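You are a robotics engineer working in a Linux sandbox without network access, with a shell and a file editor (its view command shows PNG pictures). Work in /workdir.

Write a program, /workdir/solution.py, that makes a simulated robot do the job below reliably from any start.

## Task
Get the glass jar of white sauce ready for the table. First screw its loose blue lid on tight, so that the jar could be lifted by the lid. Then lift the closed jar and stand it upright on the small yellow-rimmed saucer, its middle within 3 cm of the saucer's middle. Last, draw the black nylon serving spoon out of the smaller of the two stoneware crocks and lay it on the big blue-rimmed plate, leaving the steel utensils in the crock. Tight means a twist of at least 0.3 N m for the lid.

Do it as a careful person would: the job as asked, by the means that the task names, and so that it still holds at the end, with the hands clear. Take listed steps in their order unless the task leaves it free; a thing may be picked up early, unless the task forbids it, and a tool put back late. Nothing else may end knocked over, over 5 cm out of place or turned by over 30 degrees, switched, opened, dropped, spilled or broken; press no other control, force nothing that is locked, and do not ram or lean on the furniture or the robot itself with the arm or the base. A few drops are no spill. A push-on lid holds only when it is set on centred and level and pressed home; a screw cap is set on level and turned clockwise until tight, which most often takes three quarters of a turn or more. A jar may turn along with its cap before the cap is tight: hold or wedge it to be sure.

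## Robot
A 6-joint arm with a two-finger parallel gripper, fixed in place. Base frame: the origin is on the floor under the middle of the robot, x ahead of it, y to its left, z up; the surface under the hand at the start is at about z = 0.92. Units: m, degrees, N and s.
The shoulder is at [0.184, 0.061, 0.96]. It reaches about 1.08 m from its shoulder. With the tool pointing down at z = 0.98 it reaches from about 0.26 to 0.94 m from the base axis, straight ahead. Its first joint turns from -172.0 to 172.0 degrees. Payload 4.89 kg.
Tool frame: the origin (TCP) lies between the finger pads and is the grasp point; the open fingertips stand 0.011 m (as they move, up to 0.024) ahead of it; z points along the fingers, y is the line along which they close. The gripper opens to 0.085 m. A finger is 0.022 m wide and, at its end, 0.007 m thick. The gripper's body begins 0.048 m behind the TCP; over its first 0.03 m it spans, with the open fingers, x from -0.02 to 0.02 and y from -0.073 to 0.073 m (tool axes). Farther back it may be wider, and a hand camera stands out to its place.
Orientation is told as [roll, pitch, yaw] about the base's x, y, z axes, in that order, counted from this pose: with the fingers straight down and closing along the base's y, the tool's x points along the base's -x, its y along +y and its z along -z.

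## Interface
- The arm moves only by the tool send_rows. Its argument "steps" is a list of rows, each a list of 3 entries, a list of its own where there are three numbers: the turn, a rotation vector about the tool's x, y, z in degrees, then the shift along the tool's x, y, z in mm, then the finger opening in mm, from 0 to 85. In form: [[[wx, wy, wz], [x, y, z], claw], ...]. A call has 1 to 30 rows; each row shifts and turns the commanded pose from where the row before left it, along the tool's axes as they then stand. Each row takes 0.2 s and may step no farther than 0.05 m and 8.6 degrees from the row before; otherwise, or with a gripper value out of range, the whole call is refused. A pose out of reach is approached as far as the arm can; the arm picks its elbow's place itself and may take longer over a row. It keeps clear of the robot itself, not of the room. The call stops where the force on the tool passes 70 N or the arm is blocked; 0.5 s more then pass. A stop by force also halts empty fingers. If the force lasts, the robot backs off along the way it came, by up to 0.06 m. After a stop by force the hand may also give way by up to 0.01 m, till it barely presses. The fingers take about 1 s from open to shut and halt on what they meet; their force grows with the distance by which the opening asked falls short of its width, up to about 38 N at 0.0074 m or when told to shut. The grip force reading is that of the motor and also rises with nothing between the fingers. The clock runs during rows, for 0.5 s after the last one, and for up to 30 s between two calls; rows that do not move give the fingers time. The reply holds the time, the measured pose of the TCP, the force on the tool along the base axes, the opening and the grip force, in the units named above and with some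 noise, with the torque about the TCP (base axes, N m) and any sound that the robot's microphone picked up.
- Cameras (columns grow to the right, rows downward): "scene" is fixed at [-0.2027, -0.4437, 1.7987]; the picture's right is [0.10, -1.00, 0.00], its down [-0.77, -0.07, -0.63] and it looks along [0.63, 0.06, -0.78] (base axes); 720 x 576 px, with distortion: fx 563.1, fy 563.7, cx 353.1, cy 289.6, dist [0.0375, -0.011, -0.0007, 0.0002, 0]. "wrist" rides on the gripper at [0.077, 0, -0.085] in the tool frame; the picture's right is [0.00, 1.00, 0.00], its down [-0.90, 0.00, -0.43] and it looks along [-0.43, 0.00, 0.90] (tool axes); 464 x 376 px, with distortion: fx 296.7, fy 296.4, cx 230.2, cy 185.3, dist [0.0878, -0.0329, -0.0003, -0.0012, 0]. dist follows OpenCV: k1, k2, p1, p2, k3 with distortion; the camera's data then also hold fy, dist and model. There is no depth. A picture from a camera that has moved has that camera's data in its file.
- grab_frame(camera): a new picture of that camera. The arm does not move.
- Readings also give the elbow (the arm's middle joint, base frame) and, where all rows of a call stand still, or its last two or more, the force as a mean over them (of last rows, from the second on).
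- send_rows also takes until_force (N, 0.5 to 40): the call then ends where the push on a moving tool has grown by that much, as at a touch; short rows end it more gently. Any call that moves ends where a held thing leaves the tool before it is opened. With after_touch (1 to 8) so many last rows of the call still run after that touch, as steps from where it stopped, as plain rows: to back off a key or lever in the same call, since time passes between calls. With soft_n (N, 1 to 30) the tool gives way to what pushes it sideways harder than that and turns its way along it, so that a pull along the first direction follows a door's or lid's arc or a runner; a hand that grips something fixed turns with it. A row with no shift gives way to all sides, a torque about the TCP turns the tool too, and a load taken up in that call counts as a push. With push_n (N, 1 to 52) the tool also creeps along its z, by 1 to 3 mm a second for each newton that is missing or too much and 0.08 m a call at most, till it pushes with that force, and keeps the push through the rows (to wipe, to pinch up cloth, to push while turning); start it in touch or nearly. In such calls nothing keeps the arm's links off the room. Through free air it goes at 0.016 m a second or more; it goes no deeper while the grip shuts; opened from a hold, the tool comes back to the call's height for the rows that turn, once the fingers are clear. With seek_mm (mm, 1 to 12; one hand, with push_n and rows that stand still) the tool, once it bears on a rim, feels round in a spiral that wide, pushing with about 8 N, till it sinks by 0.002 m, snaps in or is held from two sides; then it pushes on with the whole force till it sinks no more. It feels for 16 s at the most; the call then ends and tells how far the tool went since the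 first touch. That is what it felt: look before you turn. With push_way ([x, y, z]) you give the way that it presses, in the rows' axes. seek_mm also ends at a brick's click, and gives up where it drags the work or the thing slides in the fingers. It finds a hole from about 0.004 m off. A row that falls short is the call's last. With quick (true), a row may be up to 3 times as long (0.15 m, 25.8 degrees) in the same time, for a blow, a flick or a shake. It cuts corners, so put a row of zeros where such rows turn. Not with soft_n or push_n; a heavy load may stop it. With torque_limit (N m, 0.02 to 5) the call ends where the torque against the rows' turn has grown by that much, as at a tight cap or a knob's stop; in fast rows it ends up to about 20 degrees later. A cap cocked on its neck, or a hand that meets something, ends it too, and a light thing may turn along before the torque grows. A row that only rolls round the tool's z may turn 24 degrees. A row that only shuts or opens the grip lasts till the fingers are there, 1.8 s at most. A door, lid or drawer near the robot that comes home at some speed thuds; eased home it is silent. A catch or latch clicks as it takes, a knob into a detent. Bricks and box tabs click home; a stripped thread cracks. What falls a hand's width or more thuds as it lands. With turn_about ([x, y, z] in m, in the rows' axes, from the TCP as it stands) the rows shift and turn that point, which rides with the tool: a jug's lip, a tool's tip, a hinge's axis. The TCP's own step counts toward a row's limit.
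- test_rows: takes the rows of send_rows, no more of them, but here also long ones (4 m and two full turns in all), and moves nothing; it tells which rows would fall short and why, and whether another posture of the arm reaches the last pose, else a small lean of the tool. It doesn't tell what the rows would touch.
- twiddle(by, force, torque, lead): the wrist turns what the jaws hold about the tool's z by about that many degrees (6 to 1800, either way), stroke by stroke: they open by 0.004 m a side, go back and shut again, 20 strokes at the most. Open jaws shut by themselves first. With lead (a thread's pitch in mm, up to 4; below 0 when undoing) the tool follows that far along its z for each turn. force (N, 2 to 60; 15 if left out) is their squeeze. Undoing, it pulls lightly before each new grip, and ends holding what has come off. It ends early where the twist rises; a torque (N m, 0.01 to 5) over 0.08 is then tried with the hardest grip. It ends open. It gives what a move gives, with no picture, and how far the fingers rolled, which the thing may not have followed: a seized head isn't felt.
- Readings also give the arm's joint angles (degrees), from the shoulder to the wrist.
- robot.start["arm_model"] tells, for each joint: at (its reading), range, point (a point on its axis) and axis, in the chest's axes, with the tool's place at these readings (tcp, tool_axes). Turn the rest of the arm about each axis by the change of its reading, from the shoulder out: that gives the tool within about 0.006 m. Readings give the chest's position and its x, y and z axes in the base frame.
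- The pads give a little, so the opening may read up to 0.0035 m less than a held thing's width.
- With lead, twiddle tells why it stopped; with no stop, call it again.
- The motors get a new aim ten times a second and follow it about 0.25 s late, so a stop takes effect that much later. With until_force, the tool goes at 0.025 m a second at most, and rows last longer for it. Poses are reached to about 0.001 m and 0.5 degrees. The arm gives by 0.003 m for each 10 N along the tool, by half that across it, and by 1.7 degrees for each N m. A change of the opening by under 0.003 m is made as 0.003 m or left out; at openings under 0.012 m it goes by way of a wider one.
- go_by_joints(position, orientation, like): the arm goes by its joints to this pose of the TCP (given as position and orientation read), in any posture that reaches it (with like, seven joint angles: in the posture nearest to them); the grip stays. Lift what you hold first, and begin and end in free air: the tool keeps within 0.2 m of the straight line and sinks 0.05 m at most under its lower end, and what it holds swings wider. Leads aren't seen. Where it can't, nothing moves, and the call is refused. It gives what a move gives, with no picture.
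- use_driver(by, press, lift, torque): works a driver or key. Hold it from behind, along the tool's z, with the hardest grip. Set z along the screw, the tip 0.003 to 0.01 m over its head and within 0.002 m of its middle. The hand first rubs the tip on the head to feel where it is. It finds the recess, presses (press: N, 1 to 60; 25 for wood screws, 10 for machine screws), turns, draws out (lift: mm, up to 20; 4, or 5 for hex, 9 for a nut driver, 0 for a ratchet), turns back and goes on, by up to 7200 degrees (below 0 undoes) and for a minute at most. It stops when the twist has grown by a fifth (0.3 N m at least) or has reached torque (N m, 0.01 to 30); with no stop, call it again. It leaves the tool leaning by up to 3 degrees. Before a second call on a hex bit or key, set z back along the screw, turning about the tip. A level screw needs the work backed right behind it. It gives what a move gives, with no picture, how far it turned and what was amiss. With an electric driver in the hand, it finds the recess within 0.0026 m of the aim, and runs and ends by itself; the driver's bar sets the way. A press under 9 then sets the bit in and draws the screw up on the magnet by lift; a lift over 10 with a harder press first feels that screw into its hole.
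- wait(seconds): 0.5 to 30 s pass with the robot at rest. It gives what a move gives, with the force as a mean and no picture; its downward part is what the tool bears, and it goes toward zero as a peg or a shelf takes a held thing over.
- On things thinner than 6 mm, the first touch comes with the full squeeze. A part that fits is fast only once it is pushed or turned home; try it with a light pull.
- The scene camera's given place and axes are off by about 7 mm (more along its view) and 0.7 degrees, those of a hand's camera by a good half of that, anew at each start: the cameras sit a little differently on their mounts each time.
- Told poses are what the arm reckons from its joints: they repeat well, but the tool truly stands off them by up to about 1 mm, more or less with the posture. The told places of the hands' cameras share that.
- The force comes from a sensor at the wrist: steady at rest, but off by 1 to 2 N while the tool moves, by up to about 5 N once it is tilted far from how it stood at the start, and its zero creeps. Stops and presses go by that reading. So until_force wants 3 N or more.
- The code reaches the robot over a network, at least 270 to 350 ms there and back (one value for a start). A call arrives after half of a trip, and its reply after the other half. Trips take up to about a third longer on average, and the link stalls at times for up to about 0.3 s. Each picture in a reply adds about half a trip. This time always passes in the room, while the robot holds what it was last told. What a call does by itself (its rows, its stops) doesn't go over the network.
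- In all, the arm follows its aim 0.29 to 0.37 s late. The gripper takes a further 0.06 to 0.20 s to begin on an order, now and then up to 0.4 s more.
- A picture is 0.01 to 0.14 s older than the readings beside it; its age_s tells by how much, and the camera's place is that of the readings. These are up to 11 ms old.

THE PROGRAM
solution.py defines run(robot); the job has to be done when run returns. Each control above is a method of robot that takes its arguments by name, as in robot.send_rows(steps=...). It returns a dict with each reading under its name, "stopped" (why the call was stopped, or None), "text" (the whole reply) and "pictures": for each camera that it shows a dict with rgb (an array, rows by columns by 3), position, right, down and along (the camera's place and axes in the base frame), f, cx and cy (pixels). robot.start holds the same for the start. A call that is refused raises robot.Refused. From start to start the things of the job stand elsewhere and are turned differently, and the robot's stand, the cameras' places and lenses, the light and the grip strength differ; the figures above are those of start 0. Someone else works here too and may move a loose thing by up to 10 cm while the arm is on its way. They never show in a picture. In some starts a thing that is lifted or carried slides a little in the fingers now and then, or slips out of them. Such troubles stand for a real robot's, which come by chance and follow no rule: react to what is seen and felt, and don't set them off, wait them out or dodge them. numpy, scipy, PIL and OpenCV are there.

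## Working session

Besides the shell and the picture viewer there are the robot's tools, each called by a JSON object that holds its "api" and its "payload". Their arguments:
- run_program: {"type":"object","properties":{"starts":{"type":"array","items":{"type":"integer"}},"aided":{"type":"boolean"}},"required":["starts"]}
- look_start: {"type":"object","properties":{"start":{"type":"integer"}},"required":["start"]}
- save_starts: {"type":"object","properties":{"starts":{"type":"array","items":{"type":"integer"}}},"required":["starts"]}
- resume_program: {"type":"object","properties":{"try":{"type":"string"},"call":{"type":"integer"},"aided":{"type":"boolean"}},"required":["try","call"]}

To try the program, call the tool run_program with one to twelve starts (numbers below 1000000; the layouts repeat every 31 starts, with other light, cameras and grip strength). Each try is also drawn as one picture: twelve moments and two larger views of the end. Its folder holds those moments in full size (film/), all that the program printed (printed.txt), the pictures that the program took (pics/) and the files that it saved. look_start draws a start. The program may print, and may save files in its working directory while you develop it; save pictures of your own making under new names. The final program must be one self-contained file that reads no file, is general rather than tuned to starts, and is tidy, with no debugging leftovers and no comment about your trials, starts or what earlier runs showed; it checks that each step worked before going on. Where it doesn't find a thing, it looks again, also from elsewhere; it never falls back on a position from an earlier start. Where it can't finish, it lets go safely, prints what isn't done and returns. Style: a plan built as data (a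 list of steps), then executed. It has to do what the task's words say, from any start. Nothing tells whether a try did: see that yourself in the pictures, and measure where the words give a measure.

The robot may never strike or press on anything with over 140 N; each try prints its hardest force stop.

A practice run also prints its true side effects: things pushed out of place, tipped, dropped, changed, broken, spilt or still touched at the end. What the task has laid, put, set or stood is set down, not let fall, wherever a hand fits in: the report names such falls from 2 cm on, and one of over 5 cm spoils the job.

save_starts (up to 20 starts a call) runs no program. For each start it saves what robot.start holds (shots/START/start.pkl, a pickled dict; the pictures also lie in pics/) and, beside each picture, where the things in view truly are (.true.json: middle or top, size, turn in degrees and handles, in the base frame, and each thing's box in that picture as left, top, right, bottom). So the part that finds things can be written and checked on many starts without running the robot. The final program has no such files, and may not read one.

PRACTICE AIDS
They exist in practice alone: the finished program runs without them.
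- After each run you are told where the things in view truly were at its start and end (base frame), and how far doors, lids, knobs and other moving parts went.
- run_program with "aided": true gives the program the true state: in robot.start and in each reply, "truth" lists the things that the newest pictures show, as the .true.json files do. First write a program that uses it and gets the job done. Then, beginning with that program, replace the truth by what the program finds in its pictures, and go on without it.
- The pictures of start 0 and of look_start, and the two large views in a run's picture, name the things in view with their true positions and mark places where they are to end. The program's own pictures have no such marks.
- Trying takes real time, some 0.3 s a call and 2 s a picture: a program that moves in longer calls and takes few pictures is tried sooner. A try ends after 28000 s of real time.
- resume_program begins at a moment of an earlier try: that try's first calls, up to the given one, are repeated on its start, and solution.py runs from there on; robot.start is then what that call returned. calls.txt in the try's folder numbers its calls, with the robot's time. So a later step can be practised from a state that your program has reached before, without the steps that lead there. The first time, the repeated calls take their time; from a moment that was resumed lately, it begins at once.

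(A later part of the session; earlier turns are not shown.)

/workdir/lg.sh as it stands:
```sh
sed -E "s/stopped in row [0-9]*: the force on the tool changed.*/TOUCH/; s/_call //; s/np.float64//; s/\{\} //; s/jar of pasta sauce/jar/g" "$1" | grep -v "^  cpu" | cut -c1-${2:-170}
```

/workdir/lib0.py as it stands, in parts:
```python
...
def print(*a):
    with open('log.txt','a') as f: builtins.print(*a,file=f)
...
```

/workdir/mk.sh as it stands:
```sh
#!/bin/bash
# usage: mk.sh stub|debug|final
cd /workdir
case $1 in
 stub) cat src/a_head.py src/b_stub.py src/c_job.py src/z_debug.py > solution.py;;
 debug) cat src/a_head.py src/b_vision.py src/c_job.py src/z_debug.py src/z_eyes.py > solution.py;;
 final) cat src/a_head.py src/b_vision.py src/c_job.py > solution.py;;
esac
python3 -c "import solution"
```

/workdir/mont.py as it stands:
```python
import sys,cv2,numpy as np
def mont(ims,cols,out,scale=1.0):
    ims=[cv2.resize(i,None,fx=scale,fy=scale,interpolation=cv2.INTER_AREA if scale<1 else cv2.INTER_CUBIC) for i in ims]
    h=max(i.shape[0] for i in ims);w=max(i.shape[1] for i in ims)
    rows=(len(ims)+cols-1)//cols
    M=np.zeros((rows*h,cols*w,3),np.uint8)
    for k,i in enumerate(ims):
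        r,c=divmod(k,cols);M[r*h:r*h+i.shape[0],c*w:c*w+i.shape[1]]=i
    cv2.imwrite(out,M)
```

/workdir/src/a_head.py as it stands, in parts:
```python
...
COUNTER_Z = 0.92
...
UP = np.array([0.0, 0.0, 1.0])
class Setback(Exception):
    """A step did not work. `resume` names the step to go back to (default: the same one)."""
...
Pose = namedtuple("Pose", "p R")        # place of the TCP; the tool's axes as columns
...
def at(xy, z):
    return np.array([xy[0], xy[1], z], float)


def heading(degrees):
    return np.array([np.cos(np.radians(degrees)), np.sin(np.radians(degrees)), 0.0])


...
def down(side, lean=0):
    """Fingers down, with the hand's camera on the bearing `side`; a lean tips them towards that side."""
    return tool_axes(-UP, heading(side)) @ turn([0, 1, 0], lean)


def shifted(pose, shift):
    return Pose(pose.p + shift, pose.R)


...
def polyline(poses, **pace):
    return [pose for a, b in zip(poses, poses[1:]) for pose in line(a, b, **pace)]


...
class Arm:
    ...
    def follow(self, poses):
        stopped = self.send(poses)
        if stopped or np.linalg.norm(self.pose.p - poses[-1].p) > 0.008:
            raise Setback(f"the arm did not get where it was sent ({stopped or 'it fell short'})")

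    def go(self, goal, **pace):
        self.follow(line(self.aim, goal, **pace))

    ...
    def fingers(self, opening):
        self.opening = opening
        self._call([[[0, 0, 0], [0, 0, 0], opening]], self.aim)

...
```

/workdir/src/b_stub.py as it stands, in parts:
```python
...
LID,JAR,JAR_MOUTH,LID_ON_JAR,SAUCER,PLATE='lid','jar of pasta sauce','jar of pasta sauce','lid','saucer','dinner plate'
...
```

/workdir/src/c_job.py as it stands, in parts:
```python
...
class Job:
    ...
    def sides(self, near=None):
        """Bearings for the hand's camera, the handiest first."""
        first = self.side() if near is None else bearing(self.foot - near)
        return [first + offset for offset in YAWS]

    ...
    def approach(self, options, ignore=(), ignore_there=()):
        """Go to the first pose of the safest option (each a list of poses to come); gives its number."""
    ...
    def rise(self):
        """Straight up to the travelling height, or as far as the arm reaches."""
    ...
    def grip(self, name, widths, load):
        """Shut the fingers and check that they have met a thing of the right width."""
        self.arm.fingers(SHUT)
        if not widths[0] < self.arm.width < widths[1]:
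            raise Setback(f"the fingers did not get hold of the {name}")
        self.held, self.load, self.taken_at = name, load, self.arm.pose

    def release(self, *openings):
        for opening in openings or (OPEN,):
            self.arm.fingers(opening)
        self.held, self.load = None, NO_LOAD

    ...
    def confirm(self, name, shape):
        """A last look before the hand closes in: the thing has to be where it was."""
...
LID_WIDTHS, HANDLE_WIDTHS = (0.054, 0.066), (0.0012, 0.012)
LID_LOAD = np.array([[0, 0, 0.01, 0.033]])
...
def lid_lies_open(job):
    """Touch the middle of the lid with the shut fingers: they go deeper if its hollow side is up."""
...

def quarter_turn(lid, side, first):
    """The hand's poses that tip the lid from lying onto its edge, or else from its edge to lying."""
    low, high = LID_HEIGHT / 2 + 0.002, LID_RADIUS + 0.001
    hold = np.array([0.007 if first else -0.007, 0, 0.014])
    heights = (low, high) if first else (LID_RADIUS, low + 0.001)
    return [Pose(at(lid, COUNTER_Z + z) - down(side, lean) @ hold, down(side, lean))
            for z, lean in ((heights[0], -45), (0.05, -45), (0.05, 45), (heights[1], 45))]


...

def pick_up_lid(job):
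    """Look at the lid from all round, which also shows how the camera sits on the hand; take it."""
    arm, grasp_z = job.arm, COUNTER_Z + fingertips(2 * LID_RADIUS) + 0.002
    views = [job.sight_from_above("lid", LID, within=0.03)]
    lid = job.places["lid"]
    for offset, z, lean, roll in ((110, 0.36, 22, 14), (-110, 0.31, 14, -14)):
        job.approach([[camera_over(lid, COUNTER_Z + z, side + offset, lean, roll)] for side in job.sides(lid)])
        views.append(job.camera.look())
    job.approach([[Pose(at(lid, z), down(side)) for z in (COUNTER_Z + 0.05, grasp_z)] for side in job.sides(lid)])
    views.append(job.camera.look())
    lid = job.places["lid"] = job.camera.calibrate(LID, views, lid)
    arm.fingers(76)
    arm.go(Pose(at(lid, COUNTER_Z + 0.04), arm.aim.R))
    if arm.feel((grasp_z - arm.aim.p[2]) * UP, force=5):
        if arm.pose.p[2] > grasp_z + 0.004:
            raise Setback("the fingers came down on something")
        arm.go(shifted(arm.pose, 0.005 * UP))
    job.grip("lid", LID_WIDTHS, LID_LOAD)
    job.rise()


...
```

View /workdir/runs/019_start13/film.png

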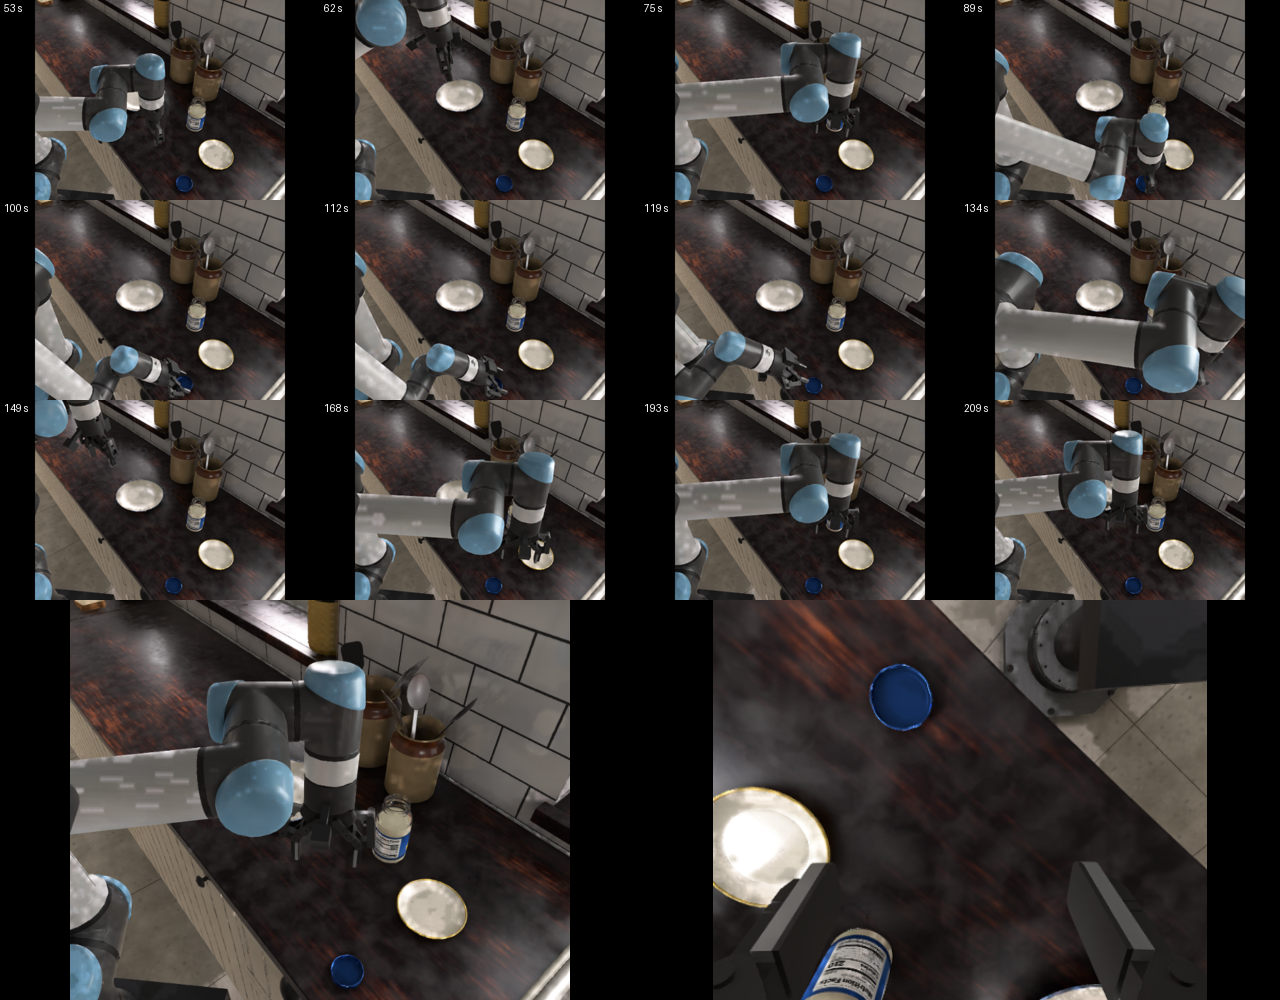

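```bash
cd /workdir; ls runs/019_start13/film; python3 - <<'EOF'
import cv2,glob
from mont import mont
fs=sorted(glob.glob('runs/019_start13/film/*'))
ims=[cv2.imread(f) for f in fs]
print([i.shape for i in ims])
h,w=ims[0].shape[:2]
mont([i[int(h*.7):,int(w*.4):int(w*.8)] for i in ims[3:7]],2,'v/a.png',2.0)
EOF
```

```text
00_53s.png
01_62s.png
02_75s.png
03_89s.png
04_100s.png
05_112s.png
06_119s.png
07_134s.png
08_149s.png
09_168s.png
10_193s.png
11_209s.png
[(400, 640, 3), (400, 640, 3), (400, 640, 3), (400, 640, 3), (400, 640, 3), (400, 640, 3), (400, 640, 3), (400, 640, 3), (400, 640, 3), (400, 640, 3), (400, 640, 3), (400, 640, 3)]
```

View /workdir/v/a.png

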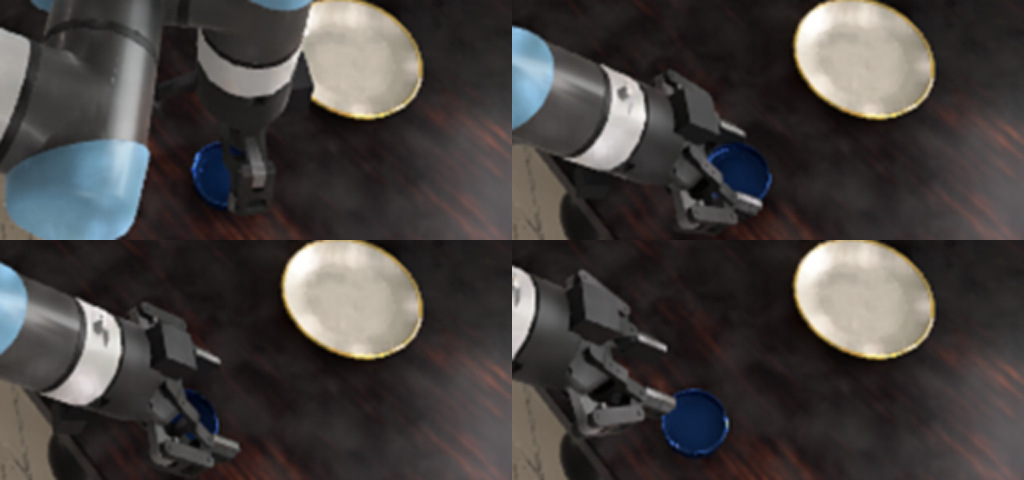

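```bash
cd /workdir; python3 - <<'EOF'
p='src/c_job.py';s=open(p).read()
a=s.index("def quarter_turn(");b=s.index("def pick_up_lid(")
s=s[:a]+'''def turning_over(lid, side):
    """The hand's poses that tip the lid onto its edge and drag that edge, so that it swivels on in the fingers."""
    hold = np.array([0.007, 0, 0.014])
    return [Pose(at(lid + ahead * heading(side), COUNTER_Z + z) - down(side, lean) @ hold, down(side, lean))
            for ahead, z, lean in ((0, 0.009, -40), (0, 0.05, -40), (0.03, 0.05, 55), (0.03, 0.03, 55),
                                   (0.01, 0.025, 55), (-0.04, 0.02, 55))]


def turn_lid_top_up(job):
    arm = job.arm
    for _ in range(3):
        if not lid_lies_open(job):
            return
        plans = [turning_over(job.places["lid"], side) for side in job.sides()]
        poses = plans[job.approach([[shifted(plan[0], 0.05 * UP)] + plan for plan in plans])]
        job.confirm("lid", LID)
        arm.go(poses[0], step=0.008)
        job.grip("lid", LID_WIDTHS, LID_LOAD)
        arm.follow(polyline(poses, step=0.005, swing=5))
        job.release(72)
        job.rise()
    raise Setback("the lid still lies on its top")


'''+s[b:]
open(p,'w').write(s)
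EOF
./mk.sh stub
```

```text
(no output)
```

{"api": "resume_program", "payload": {"try": "016_start13", "call": 35, "aided": true}}

```text
start 13: the program ran to its end; ended at 197 s after 114 calls; force stops 0; side effects: none; picture: runs/020_start13/film.png
truly, at the start (base frame, m): jar of pasta sauce middle [0.462, -0.537, 0.999], turned 6.0 degrees; saucer middle [0.313, -0.619, 0.929], turned -43.0 degrees; serving spoon middle [0.685, -0.626, 1.077], turned -130.0 degrees; dinner plate middle [0.631, -0.255, 0.932], turned 44.0 degrees; lid middle [0.265, -0.371, 0.927], turned 135.0 degrees
truly, at the end (base frame, m): 
truly, parts that move: sink-side top drawer slides from 0 (shut) to 420 (open) mm: 0 at the start, 0 to 0 on the way, 0 at the end
have the lid lie top up: the held thing slipped out of the fingers
have the lid lie top up: the lid is not where it was
have the lid lie top up: the lid is not where it was
have the lid lie top up: the lid is not where it was
Not done: have the lid lie top up; pick up the lid; set the lid on the jar; screw the lid tight; lift the jar; stand the jar on the saucer; check the jar on the saucer; take hold of the black spoon; draw the spoon out of the crock; lay the spoon on the plate; check the spoon on the plate.
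```

```bash
cd /workdir; ./lg.sh runs/020_start13/log.txt 320 | sed -n 28,44p; ls runs/020_start13/pics | head -30; cat runs/020_start13/calls.txt | sed -n 50,70p | cut -c1-150
```

```text
    14 t 94.5 p [0.1747, -0.4911, 0.9944] F [-1.0, -0.3, 1.5] Tz 0.09 w 0.0853 0.0 j7 5.2
    approach option 1 of 18 cpu 0.1
  look ['confirm', 'turn_lid_top_up', 'g'] ['jar', 'saucer', 'serving spoon', 'dinner plate', 'lid', 'sink-side top drawer']
    7 t 97.5 p [0.1749, -0.4908, 0.9442] F [-1.0, -0.3, 1.6] Tz 0.1 w 0.0853 0.1 j7 5.2
    1 t 100.0 p [0.1749, -0.4907, 0.9444] F [-1.0, -0.4, 1.5] Tz 0.1 w 0.0601 42.3 j7 5.2
    30 t 102.5 p [0.1748, -0.4909, 0.9789] F [-1.2, -0.1, 1.3] Tz 0.1 w 0.0092 1.1 j7 5.2 stopped in row 8: the held thing left the tool; the commanded pose is now the measured one
SETBACK Setback('the held thing slipped out of the fingers')
    1 t 103.7 p [0.1748, -0.491, 0.9789] F [-1.2, -0.2, 1.1] Tz 0.09 w 0.0 34.0 j7 5.2
    1 t 105.5 p [0.1748, -0.491, 0.9789] F [-1.1, -0.2, 1.1] Tz 0.08 w 0.0399 0.1 j7 5.2
    5 t 107.5 p [0.182, -0.4268, 1.0557] F [-0.7, -0.7, 1.1] Tz 0.05 w 0.0399 0.2 j7 6.2
    5 t 109.5 p [0.1821, -0.4272, 1.1299] F [-1.2, 0.4, 1.3] Tz 0.11 w 0.0399 0.0 j7 6.3
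STEP have the lid lie top up
    9 t 112.7 p [0.1671, -0.5556, 1.1623] F [0.1, 0.3, 0.1] Tz 0.0 w 0.0399 0.0 j7 3.8
    approach option 0 of 54 cpu 0.0
  look ['sight', 'sight_from_above', 'lid_lies_open'] []
    5 t 115.6 p [0.1566, -0.6449, 1.1625] F [-0.3, 0.2, -0.5] Tz -0.01 w 0.0399 0.1 j7 3.3
    approach option 0 of 54 cpu 0.0
045_scene.json
045_scene.png
055_wrist.json
055_wrist.png
058_wrist.json
058_wrist.png
062_wrist.json
062_wrist.png
066_wrist.json
066_wrist.png
075_wrist.json
075_wrist.png
080_wrist.json
080_wrist.png
093_wrist.json
093_wrist.png
096_wrist.json
096_wrist.png
100_wrist.json
100_wrist.png
103_wrist.json
103_wrist.png
107_wrist.json
107_wrist.png
117_wrist.json
117_wrist.png
120_wrist.json
120_wrist.png
123_wrist.json
123_wrist.png
50 69.2 s send_rows
51 69.6 s grab_frame
52 70.1 s test_rows
53 75.2 s send_rows
54 75.5 s grab_frame
55 78.1 s send_rows
56 78.5 s test_rows
57 82.5 s send_rows
58 85.9 s send_rows
59 87.1 s send_rows
60 89.3 s send_rows
61 89.7 s grab_frame
62 90.3 s test_rows
63 90.7 s test_rows
64 94.5 s send_rows
65 94.9 s grab_frame
66 97.5 s send_rows
67 100.0 s send_rows
68 102.5 s send_rows
69 103.7 s send_rows
70 105.5 s send_rows
```

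View /workdir/runs/020_start13/film.png

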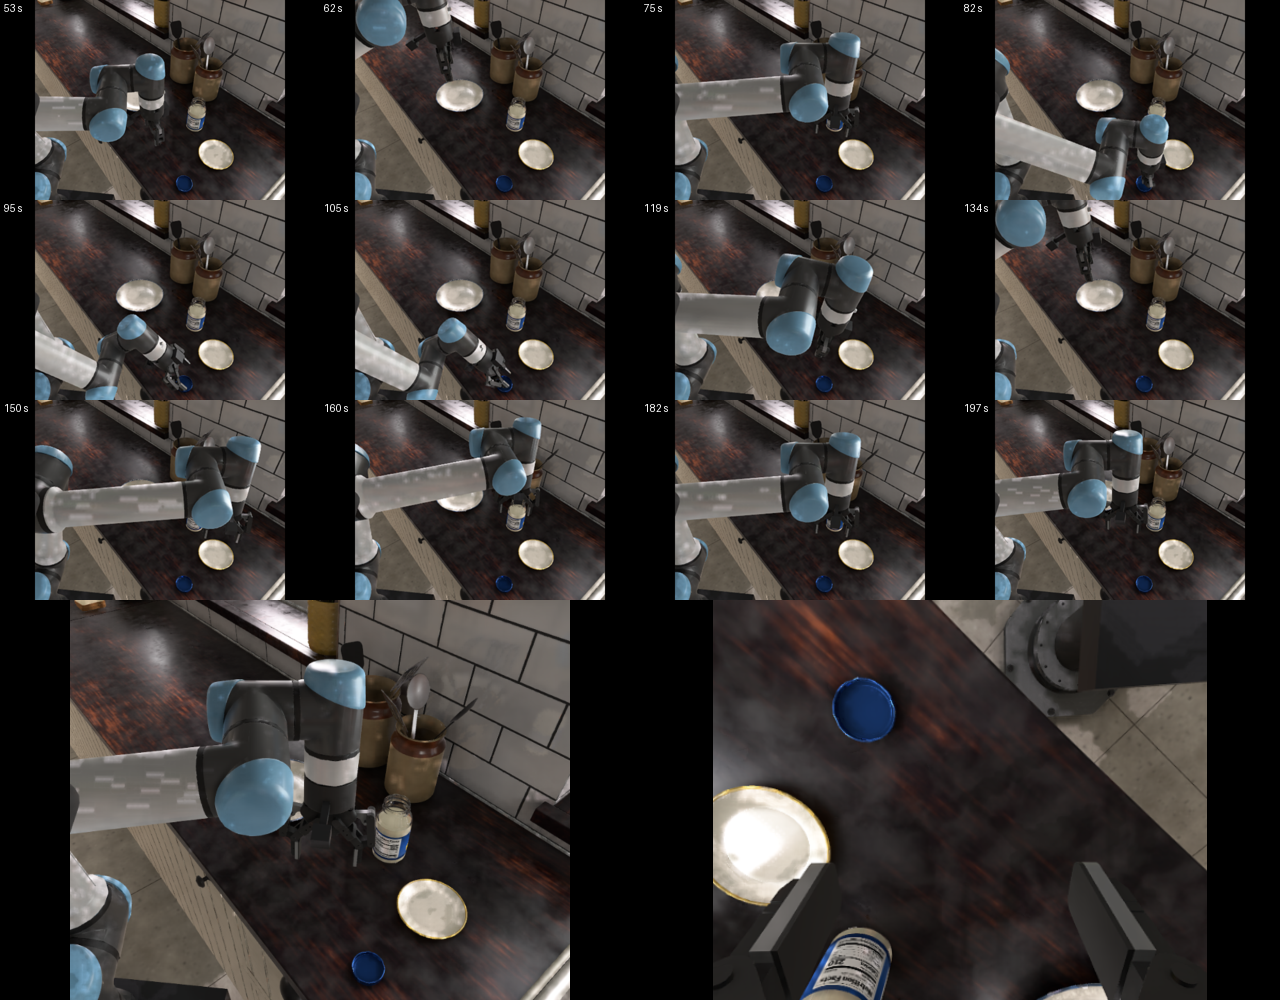

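```bash
cd /workdir; cat > data.py <<'EOF'
import json,glob,os,numpy as np
from geo import loadpic
def looks(run):
    out=[]
    pics=[(f,np.array(json.load(open(f.replace('.png','.json')))['position'])) for f in sorted(glob.glob(f'runs/{run}/pics/*_wrist.png')) if not os.path.basename(f).startswith('000')]
    L=[json.loads(l) for l in open(f'runs/{run}/looks.jsonl')]
    assert len(L)==len(pics),(run,len(L),len(pics))
    for l,(f,p) in zip(L,pics):
        assert np.linalg.norm(p-l['pos'])<1e-3
        l['file']=f;l['run']=run;out.append(l)
    return out
RUNS=[os.path.basename(os.path.dirname(f)) for f in sorted(glob.glob('runs/01[56]*/looks.jsonl'))]
EOF
python3 - <<'EOF'
from data import *
from mont import mont
import cv2
for r in RUNS: print(r,len(looks(r)))
L=looks('016_start4')
for l in L: print(l['file'][-14:],l['stack'][:3],np.round(l['pos'],3),l['width'])
mont([cv2.imread(l['file']) for l in L],6,'v/a.png',0.62)
EOF
```

```text
015_start1 24
015_start19 25
015_start3 25
016_start0 12
016_start10 25
016_start11 25
016_start12 25
016_start13 24
016_start2 25
016_start4 28
016_start5 24
016_start6 25
016_start7 25
016_start8 25
016_start9 25
/026_wrist.png ['survey', 'look_around', 'g'] [ 0.255 -0.5    1.386] 0.0851
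/034_wrist.png ['survey', 'look_around', 'g'] [ 0.259 -0.262  1.386] 0.0851
/037_wrist.png ['survey', 'look_around', 'g'] [ 0.267 -0.204  1.386] 0.0851
/041_wrist.png ['sight', 'sight_from_above', 'pick_up_lid'] [ 0.154 -0.551  1.255] 0.0851
/044_wrist.png ['pick_up_lid', 'g', 'run'] [ 0.154 -0.551  1.275] 0.0851
/050_wrist.png ['pick_up_lid', 'g', 'run'] [ 0.153 -0.551  1.206] 0.0851
/054_wrist.png ['pick_up_lid', 'g', 'run'] [ 0.14  -0.476  1.051] 0.0851
/064_wrist.png ['sight', 'set_lid_on_jar', 'g'] [ 0.369 -0.627  1.245] 0.0607
/068_wrist.png ['sight', 'set_lid_on_jar', 'g'] [ 0.369 -0.627  1.245] 0.0607
/070_wrist.png ['confirm', 'set_lid_on_jar', 'g'] [ 0.382 -0.551  1.206] 0.0607
/081_wrist.png ['sight', 'set_lid_on_jar', 'g'] [ 0.369 -0.627  1.245] 0.0607
/084_wrist.png ['sight', 'set_lid_on_jar', 'g'] [ 0.369 -0.627  1.245] 0.0607
/086_wrist.png ['confirm', 'set_lid_on_jar', 'g'] [ 0.383 -0.551  1.206] 0.0607
/097_wrist.png ['sight', 'sight_from_above', 'reach_round_lid'] [ 0.37  -0.628  1.255] 0.0851
/100_wrist.png ['confirm', 'reach_round_lid', 'screw_lid_tight'] [ 0.315 -0.577  1.195] 0.0851
/125_wrist.png ['sight', 'sight_from_above', 'reach_round_lid'] [ 0.371 -0.627  1.253] 0.0851
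/128_wrist.png ['confirm', 'reach_round_lid', 'screw_lid_tight'] [ 0.316 -0.575  1.196] 0.0851
/145_wrist.png ['sight', 'sight_from_above', 'lift_jar'] [ 0.256 -0.78   1.256] 0.0851
/148_wrist.png ['sight', 'sight_from_above', 'reach_round_lid'] [ 0.37  -0.627  1.255] 0.0851
/151_wrist.png ['confirm', 'reach_round_lid', 'lift_jar'] [ 0.337 -0.559  1.194] 0.0851
/161_wrist.png ['sight', 'stand_jar_on_saucer', 'g'] [ 0.239 -0.708  1.196] 0.0601
/169_wrist.png ['sight', 'sight_from_above', 'check_jar'] [ 0.256 -0.78   1.256] 0.0851
/172_wrist.png ['grip_spoon', 'g', 'run'] [ 0.438 -0.475  1.257] 0.0851
/175_wrist.png ['grip_spoon', 'g', 'run'] [ 0.389 -0.575  1.258] 0.0851
/178_wrist.png ['grip_spoon', 'g', 'run'] [ 0.377 -0.684  1.257] 0.0851
/184_wrist.png ['grip_spoon', 'g', 'run'] [ 0.502 -0.611  1.174] 0.04
/196_wrist.png ['sight', 'lay_spoon_on_plate', 'g'] [ 0.549 -0.358  1.175] 0.004
/208_wrist.png ['sight', 'sight_from_above', 'check_spoon'] [ 0.507 -0.396  1.256] 0.0851
```

View /workdir/v/a.png

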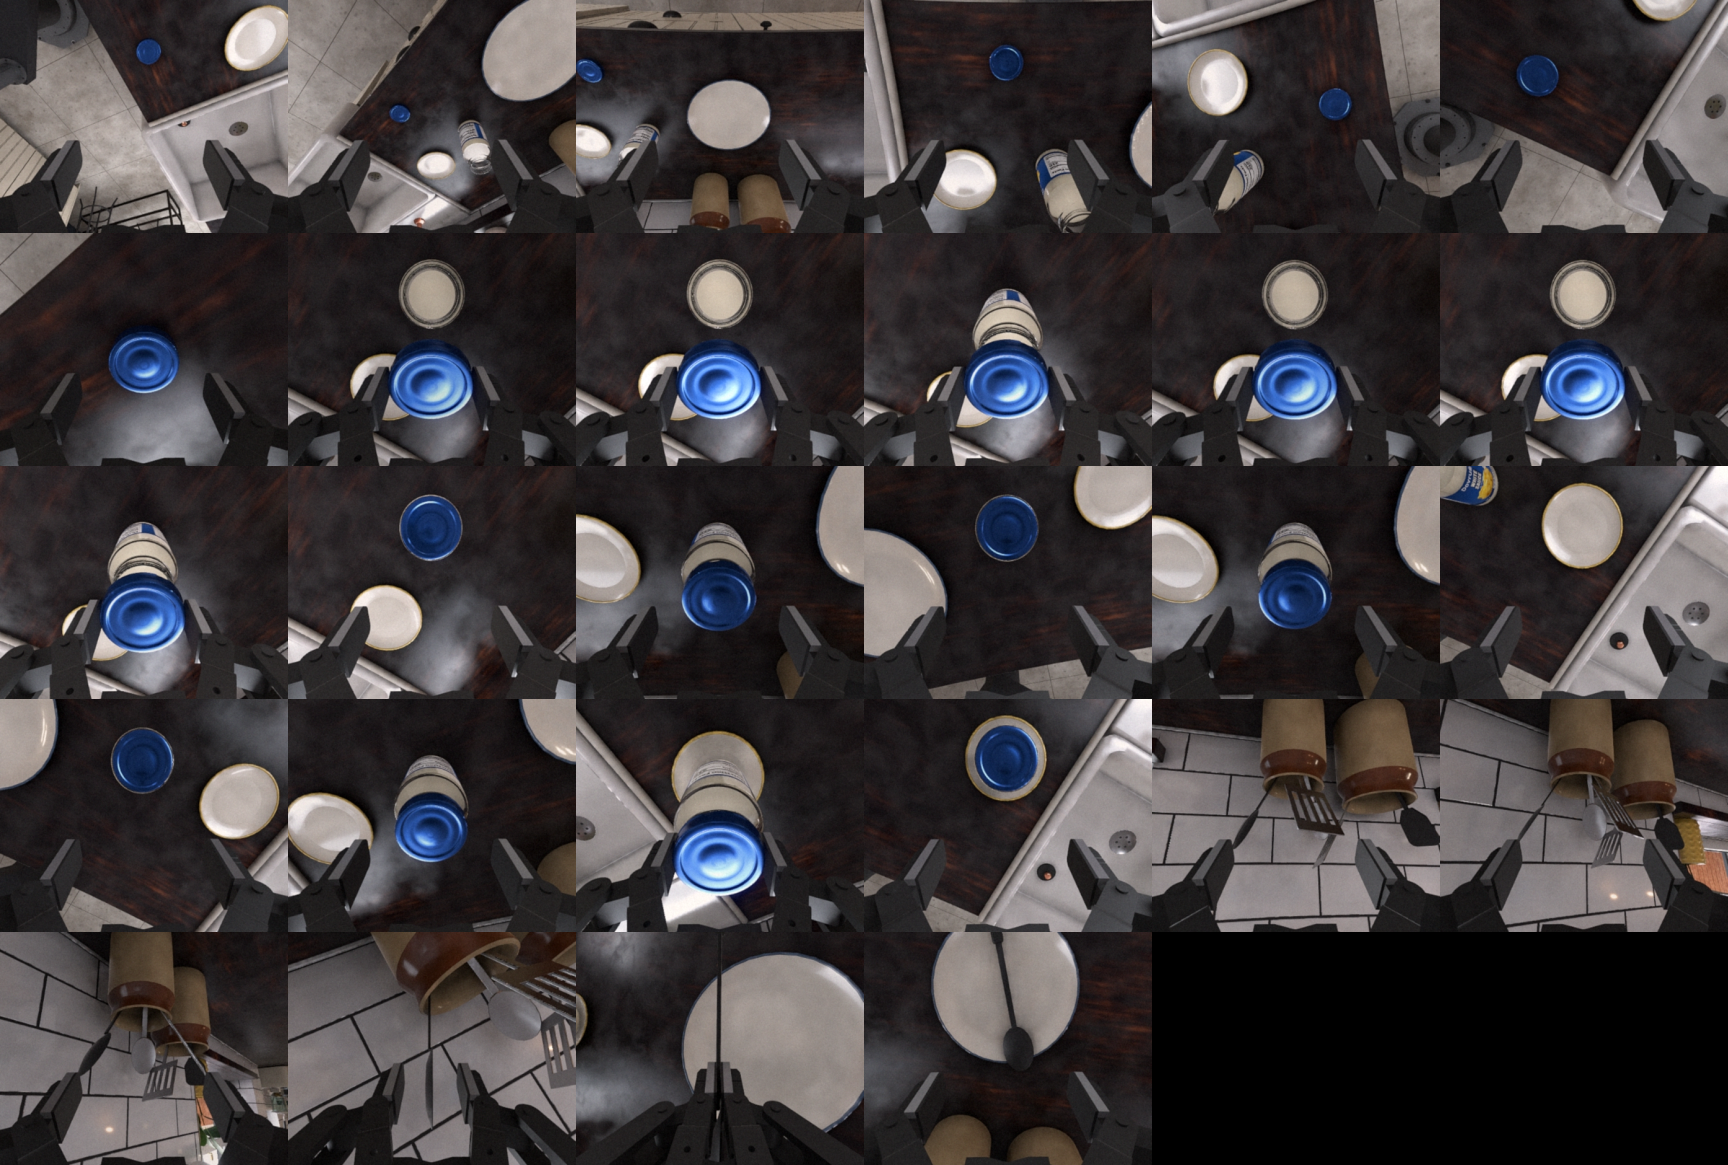

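```bash
cd /workdir; python3 - <<'EOF'
from data import *
from mont import mont
import cv2
ims=[]
for r in RUNS[:14]:
    L=[l for l in looks(r) if l['stack'][0]=='survey'][:3]
    ims+=[cv2.imread(l['file']) for l in L]
mont(ims,6,'v/a.png',0.6)
EOF
```

```text
(no output)
```

View /workdir/v/a.png

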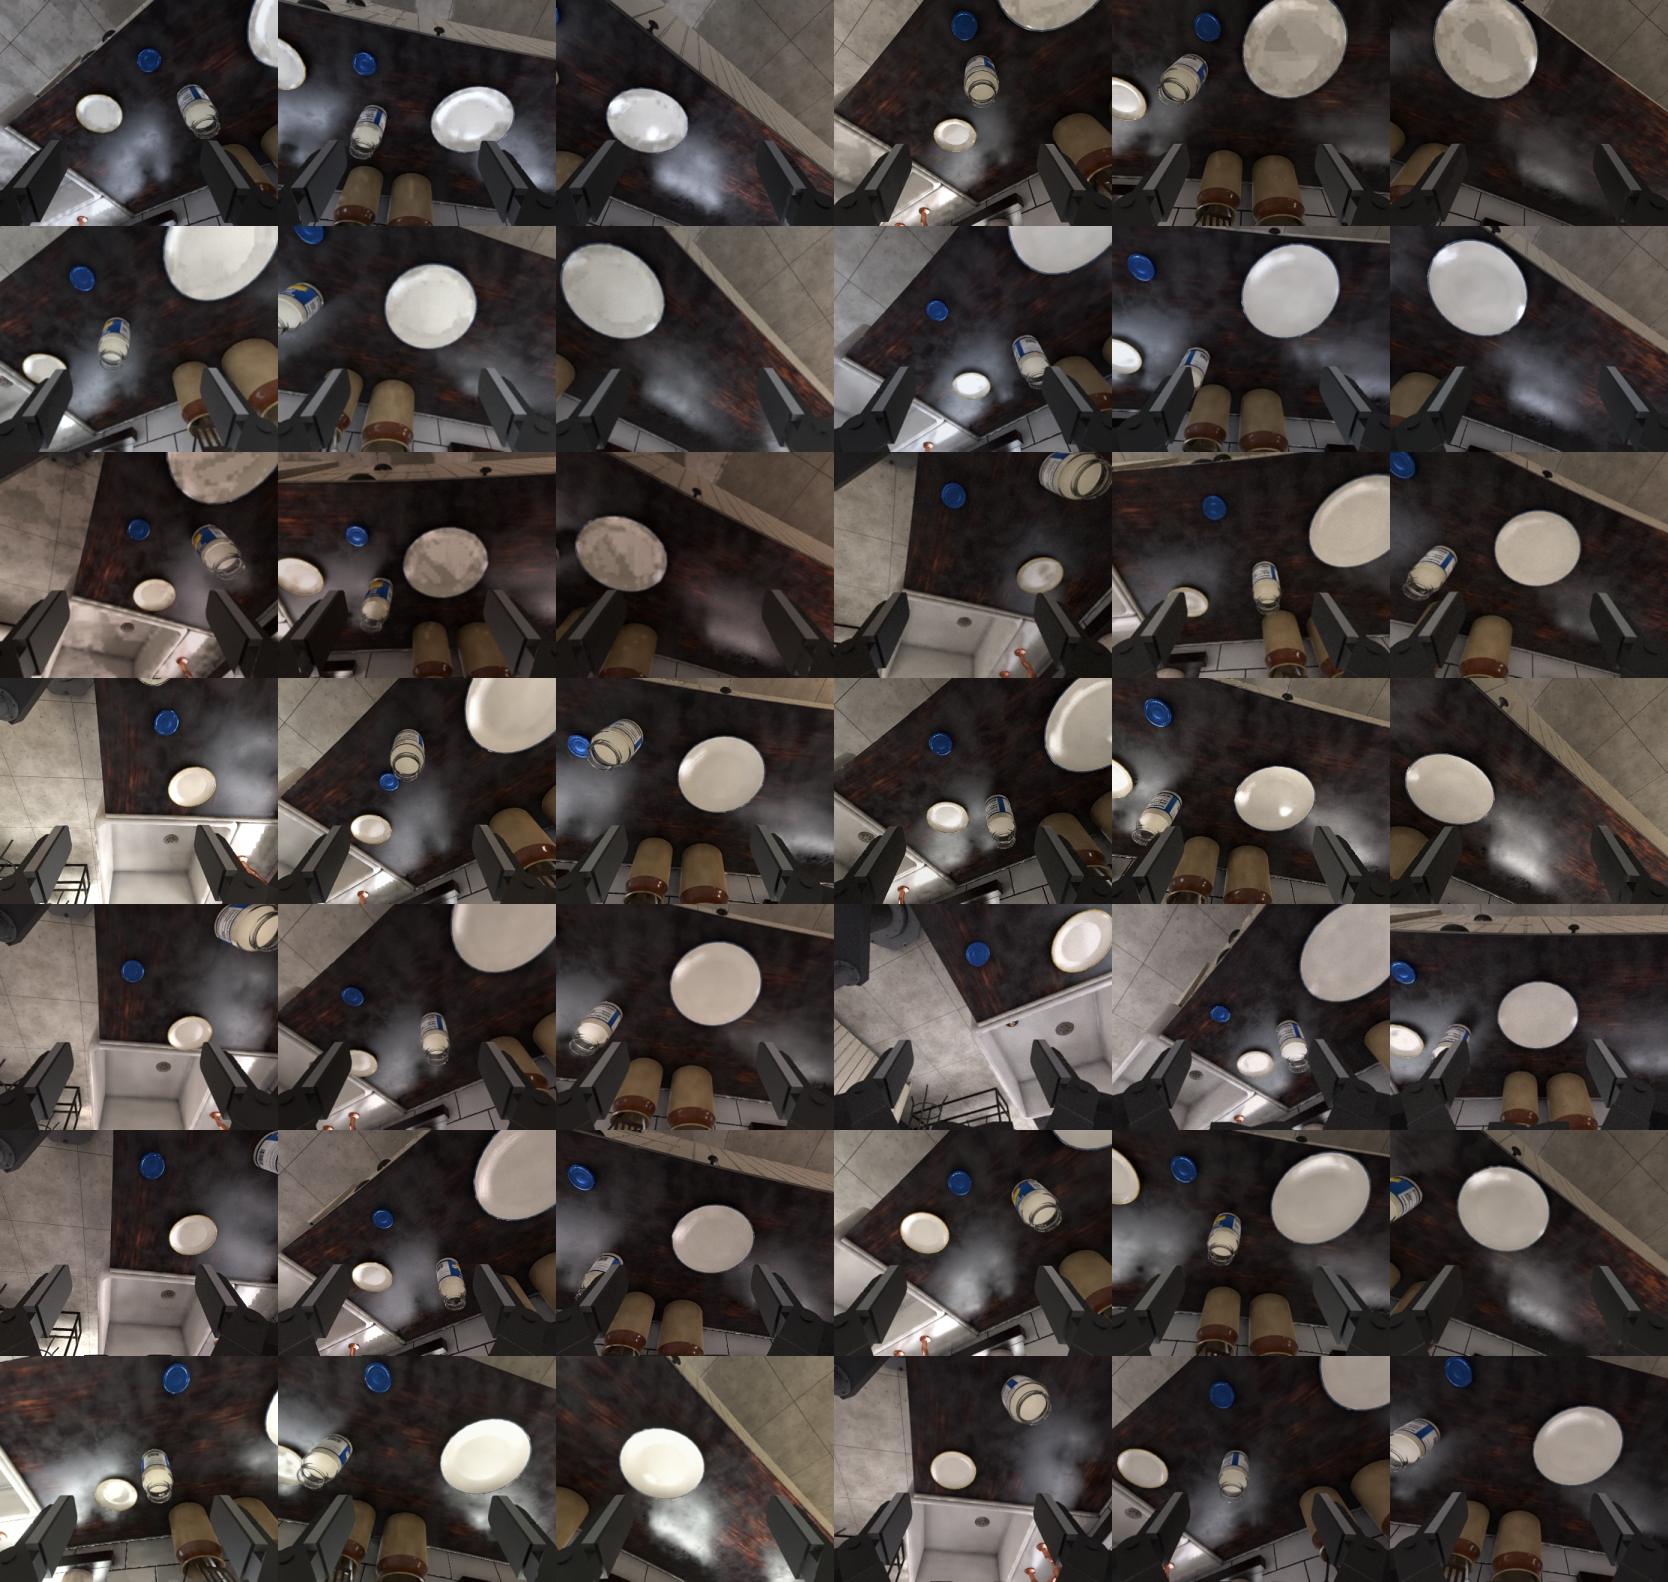

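```bash
cd /workdir; python3 - <<'EOF'
from data import *
from mont import mont
import cv2
ims=[]
for r in ['015_start1','016_start10','016_start11','016_start8','016_start12']:
    L=looks(r)
    a=[l for l in L if l['stack'][0]=='pick_up_lid'][-1]
    b=[l for l in L if l['stack'][:2]==['sight','set_lid_on_jar']][-1]
    c=[l for l in L if l['stack'][:2]==['confirm','set_lid_on_jar']][-1]
    d=[l for l in L if l['stack'][:2]==['confirm','reach_round_lid']][0]
    ims+=[cv2.imread(a['file'])[130:290,150:310],cv2.imread(b['file'])[20:180,150:310],cv2.imread(b['file'])[160:320,150:310],cv2.imread(c['file'])[80:240,150:310],cv2.imread(d['file'])[120:280,150:310]]
mont(ims,5,'v/a.png',2.0)
EOF
```

```text
(no output)
```

View /workdir/v/a.png

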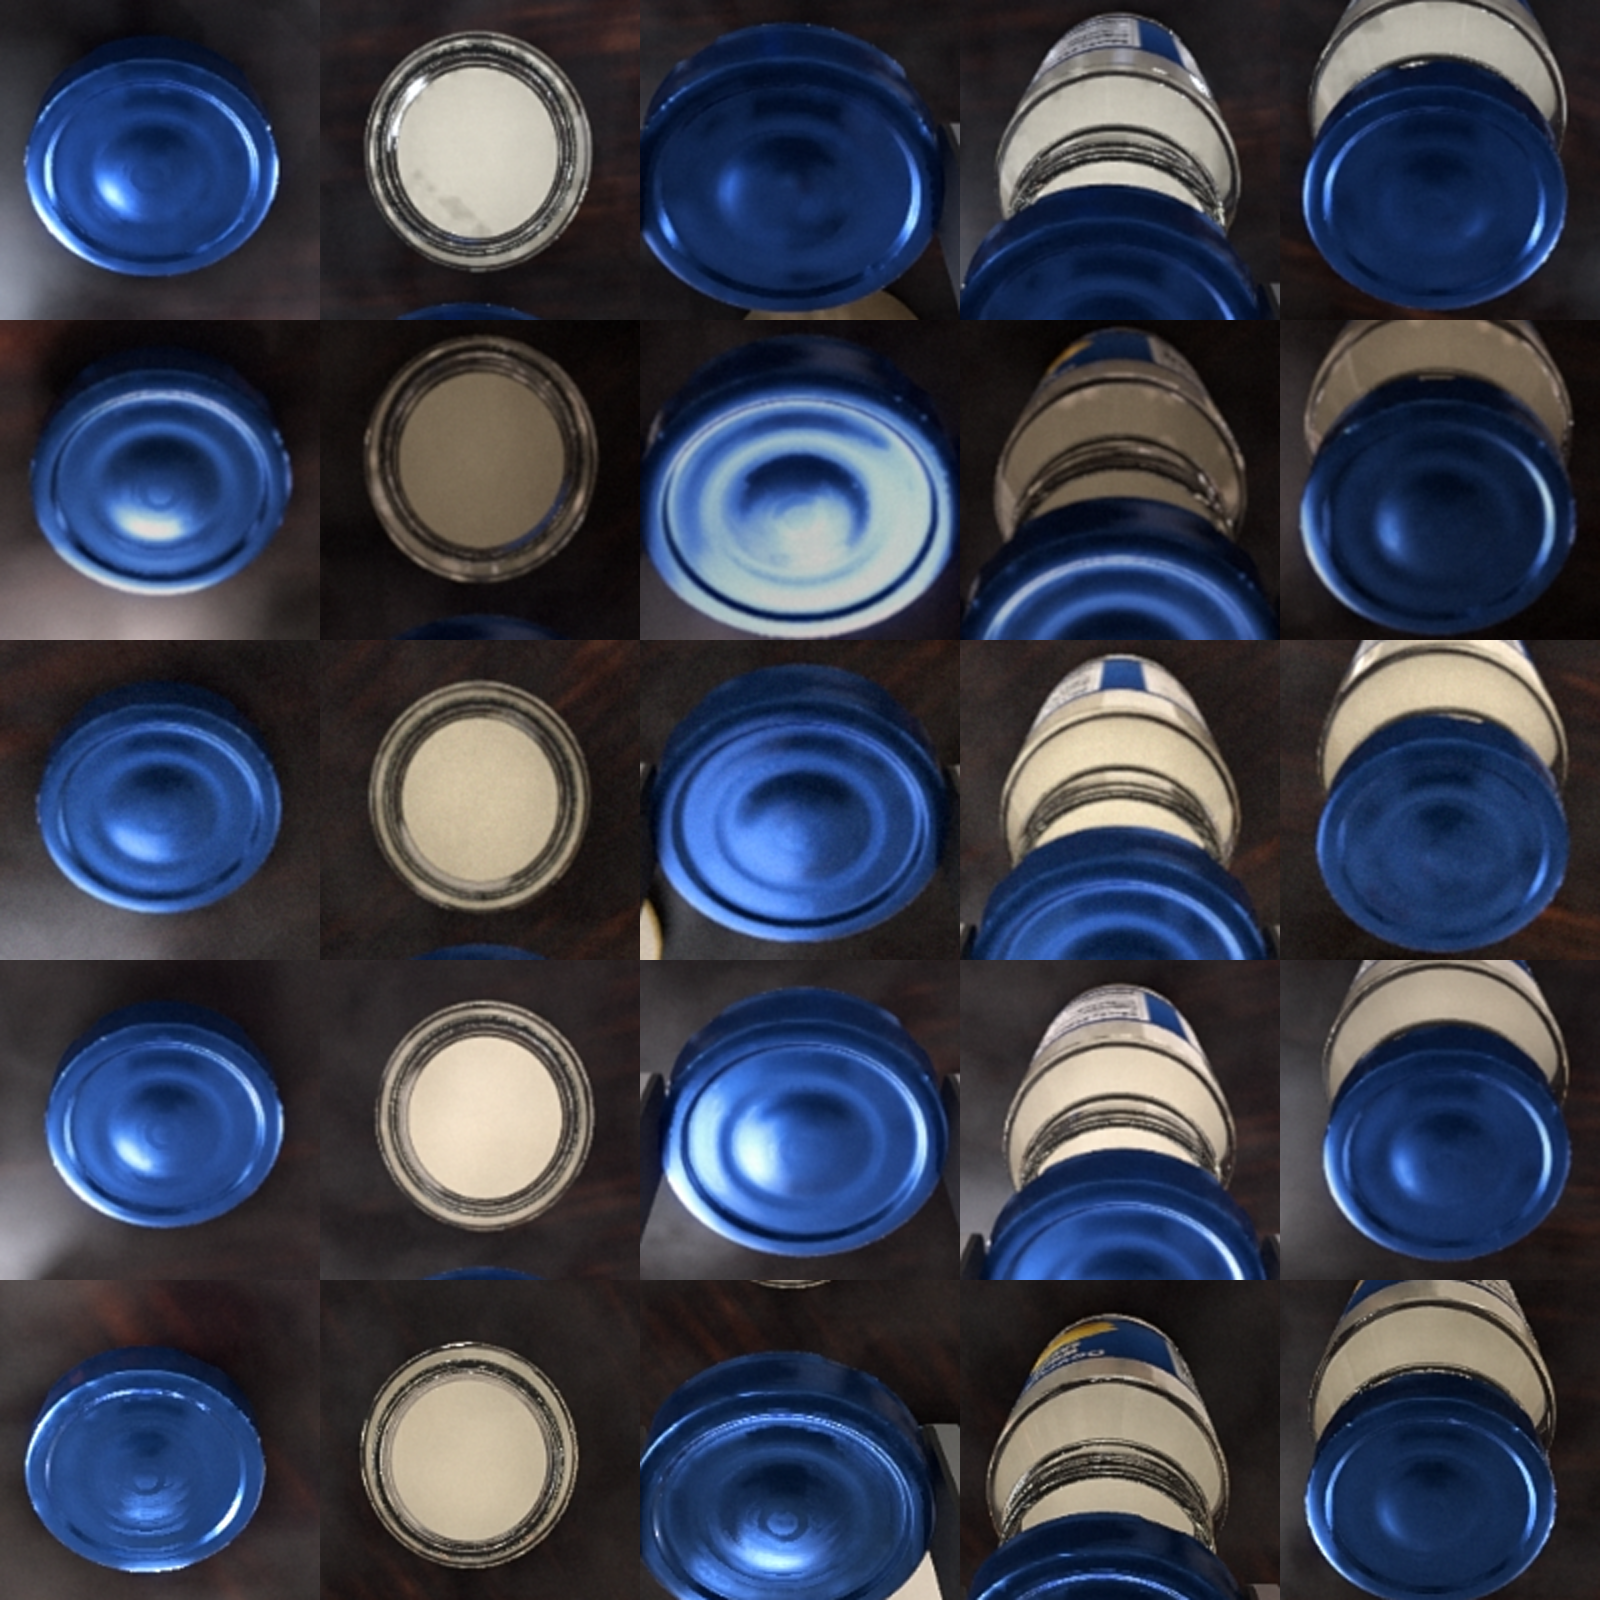

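```bash
cd /workdir; python3 - <<'EOF'
from data import *
for r in RUNS:
    L=looks(r);o=[]
    for l in L:
        if 'set_lid_on_jar' in l['stack'] and l['width']<0.07:
            t=l['truth']['lid'];h=np.array(l['R']).T@(np.array(t['centre'])-l['p'])
            o.append('%s t%s'%(np.round(h*1000,1),t['tilt']))
    print(r,*o[:3])
print(L[0]['truth'].keys()); print(L[5]['truth']['lid'])
EOF
cat runs/016_start4/pics/026_wrist.json; cat off.py
```

```text
015_start1 [-0.1  0.1 13.1] t10 [-0.2  0.2 13.2] t10 [-0.1 -0.3 13. ] t0
015_start19 [-0.7 -0.3 10.8] t10 [ 0.1 -0.3 11.1] t10 [ 0.5  0.7 10.4] t0
015_start3 [-0.5 -0.3 13.9] t10 [-0.6 -0.3 14. ] t10 [ 0.4 -0.2 13.4] t0
016_start0 [ 0.2 -0.  13.7] t10 [ 0.1 -0.1 13.7] t10 [ 0.8  0.2 14.2] t0
016_start10 [-0.6 -0.6 13. ] t10 [-0.5 -0.4 13.1] t10 [-0.2  0.1 13.3] t0
016_start11 [ 1.6 -0.4 12.9] t10 [ 1.6 -0.2 12.9] t10 [ 1.  -0.4 13. ] t0
016_start12 [-0.4 -0.1  6.9] t10 [-0.4  0.   6.9] t10 [-0.3  0.3  7.5] t0
016_start13 [ 1.1  0.3 13.7] t170 [ 1.1  0.4 13.8] t170 [ 0.6  0.2 14.3] t180
016_start2 [ 0.  -1.4 12.5] t10 [ 0.1 -1.3 12.7] t10 [-0.1 -1.2 12.7] t0
016_start4 [-0.9 -0.5 14.3] t10 [-0.7 -0.4 13.4] t10 [-0.9 -0.  13.8] t0
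016_start5 [ 0.2 -0.  14.1] t10 [ 0.3  0.  14. ] t10 [-0.2  0.9  8.2] t1
016_start6 [ 0.1  0.  11.4] t10 [ 0.1  0.1 11.5] t10 [ 0.4  0.2 12.3] t0
016_start7 [ 0.   0.1 14. ] t10 [ 0.1 -0.  13.1] t10 [-0.5 -0.  13.8] t0
016_start8 [-1.7 -0.4 14. ] t10 [-1.9 -0.5 14. ] t10 [-0.7 -0.3 13.3] t0
016_start9 [-0.  -0.3 13.7] t10 [-0.1 -0.2 13.7] t10 [-0.6 -0.2 12.8] t0
dict_keys(['jar of pasta sauce', 'saucer', 'serving spoon', 'dinner plate', 'lid'])
{'name': 'lid', 'centre': [0.291, -0.345, 0.927], 'size': [0.061, 0.06, 0.014], 'yaw': 135.0, 'tilt': 0, 'foot_top_z': [0.92, 0.934]}
{"position": [0.2546, -0.4999, 1.3859], "right": [0.3298, -0.944, -0.0013], "down": [-0.7969, -0.2791, 0.5357], "along": [-0.506, -0.1757, -0.8444], "f": 296.7, "cx": 230.2, "cy": 185.3, "fy": 296.4, "dist": [0.0878, -0.0329, -0.0003, -0.0012, 0], "model": "radial", "age_s": 0.034}import pickle,numpy as np,importlib,sys
import solution as S
from solution import *
class Fake:
    class Refused(Exception): pass
    def __init__(s,n): s.start=pickle.load(open(f'shots/{n}/start.pkl','rb'));s.start['truth']=[]
    def test_rows(s,steps): return {}
def setup(n):
    import json,glob
    job=Job(Fake(n));T={}
    for f in glob.glob(f'shots/{n}/pics/*.true.json'):
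        for t in json.load(open(f))['things']: T.setdefault(t['name'],t)
    u,nn=unit([1,1,0]),unit([1,-1,0]);c=at(T['serving spoon']['centre'],0)+0.029*u-0.015*nn
    job.places={'crock':c,'big crock':c+0.185*u+0.02*nn,'plate':at(T['dinner plate']['centre'],0),'saucer':at(T['saucer']['centre'],0),'jar':at(T['saucer']['centre'],0)}
    a=unit([-0.302,-0.360,0.883]);spoon=Pose(np.array(T['serving spoon']['centre'])+0.125*a,basis(a,np.cross(UP,a)))
    return job,spoon
if __name__=='__main__':
  for n in (3,4,1):
    job,spoon=setup(n);job.arm.opening=40
    for end in (1,-1):
        g=spoon_grasp(spoon,end);q=np.array([-55,-5,0,80,75,90,0.])
        for pose in [backed(g,0.13)]+drawing(spoon,g):
            j=job.arm.linkage.inverse(pose,q)
            print(n,end,pose.p.round(3),pose.R[:,2].round(2),None if j is None else j.round(0),[round(job.room_gap(placed(hand_balls(0.04),pose),ig),3) for ig in ((),('utensils',),('utensils','crock','wall'))])
            if j is not None:q=j
```

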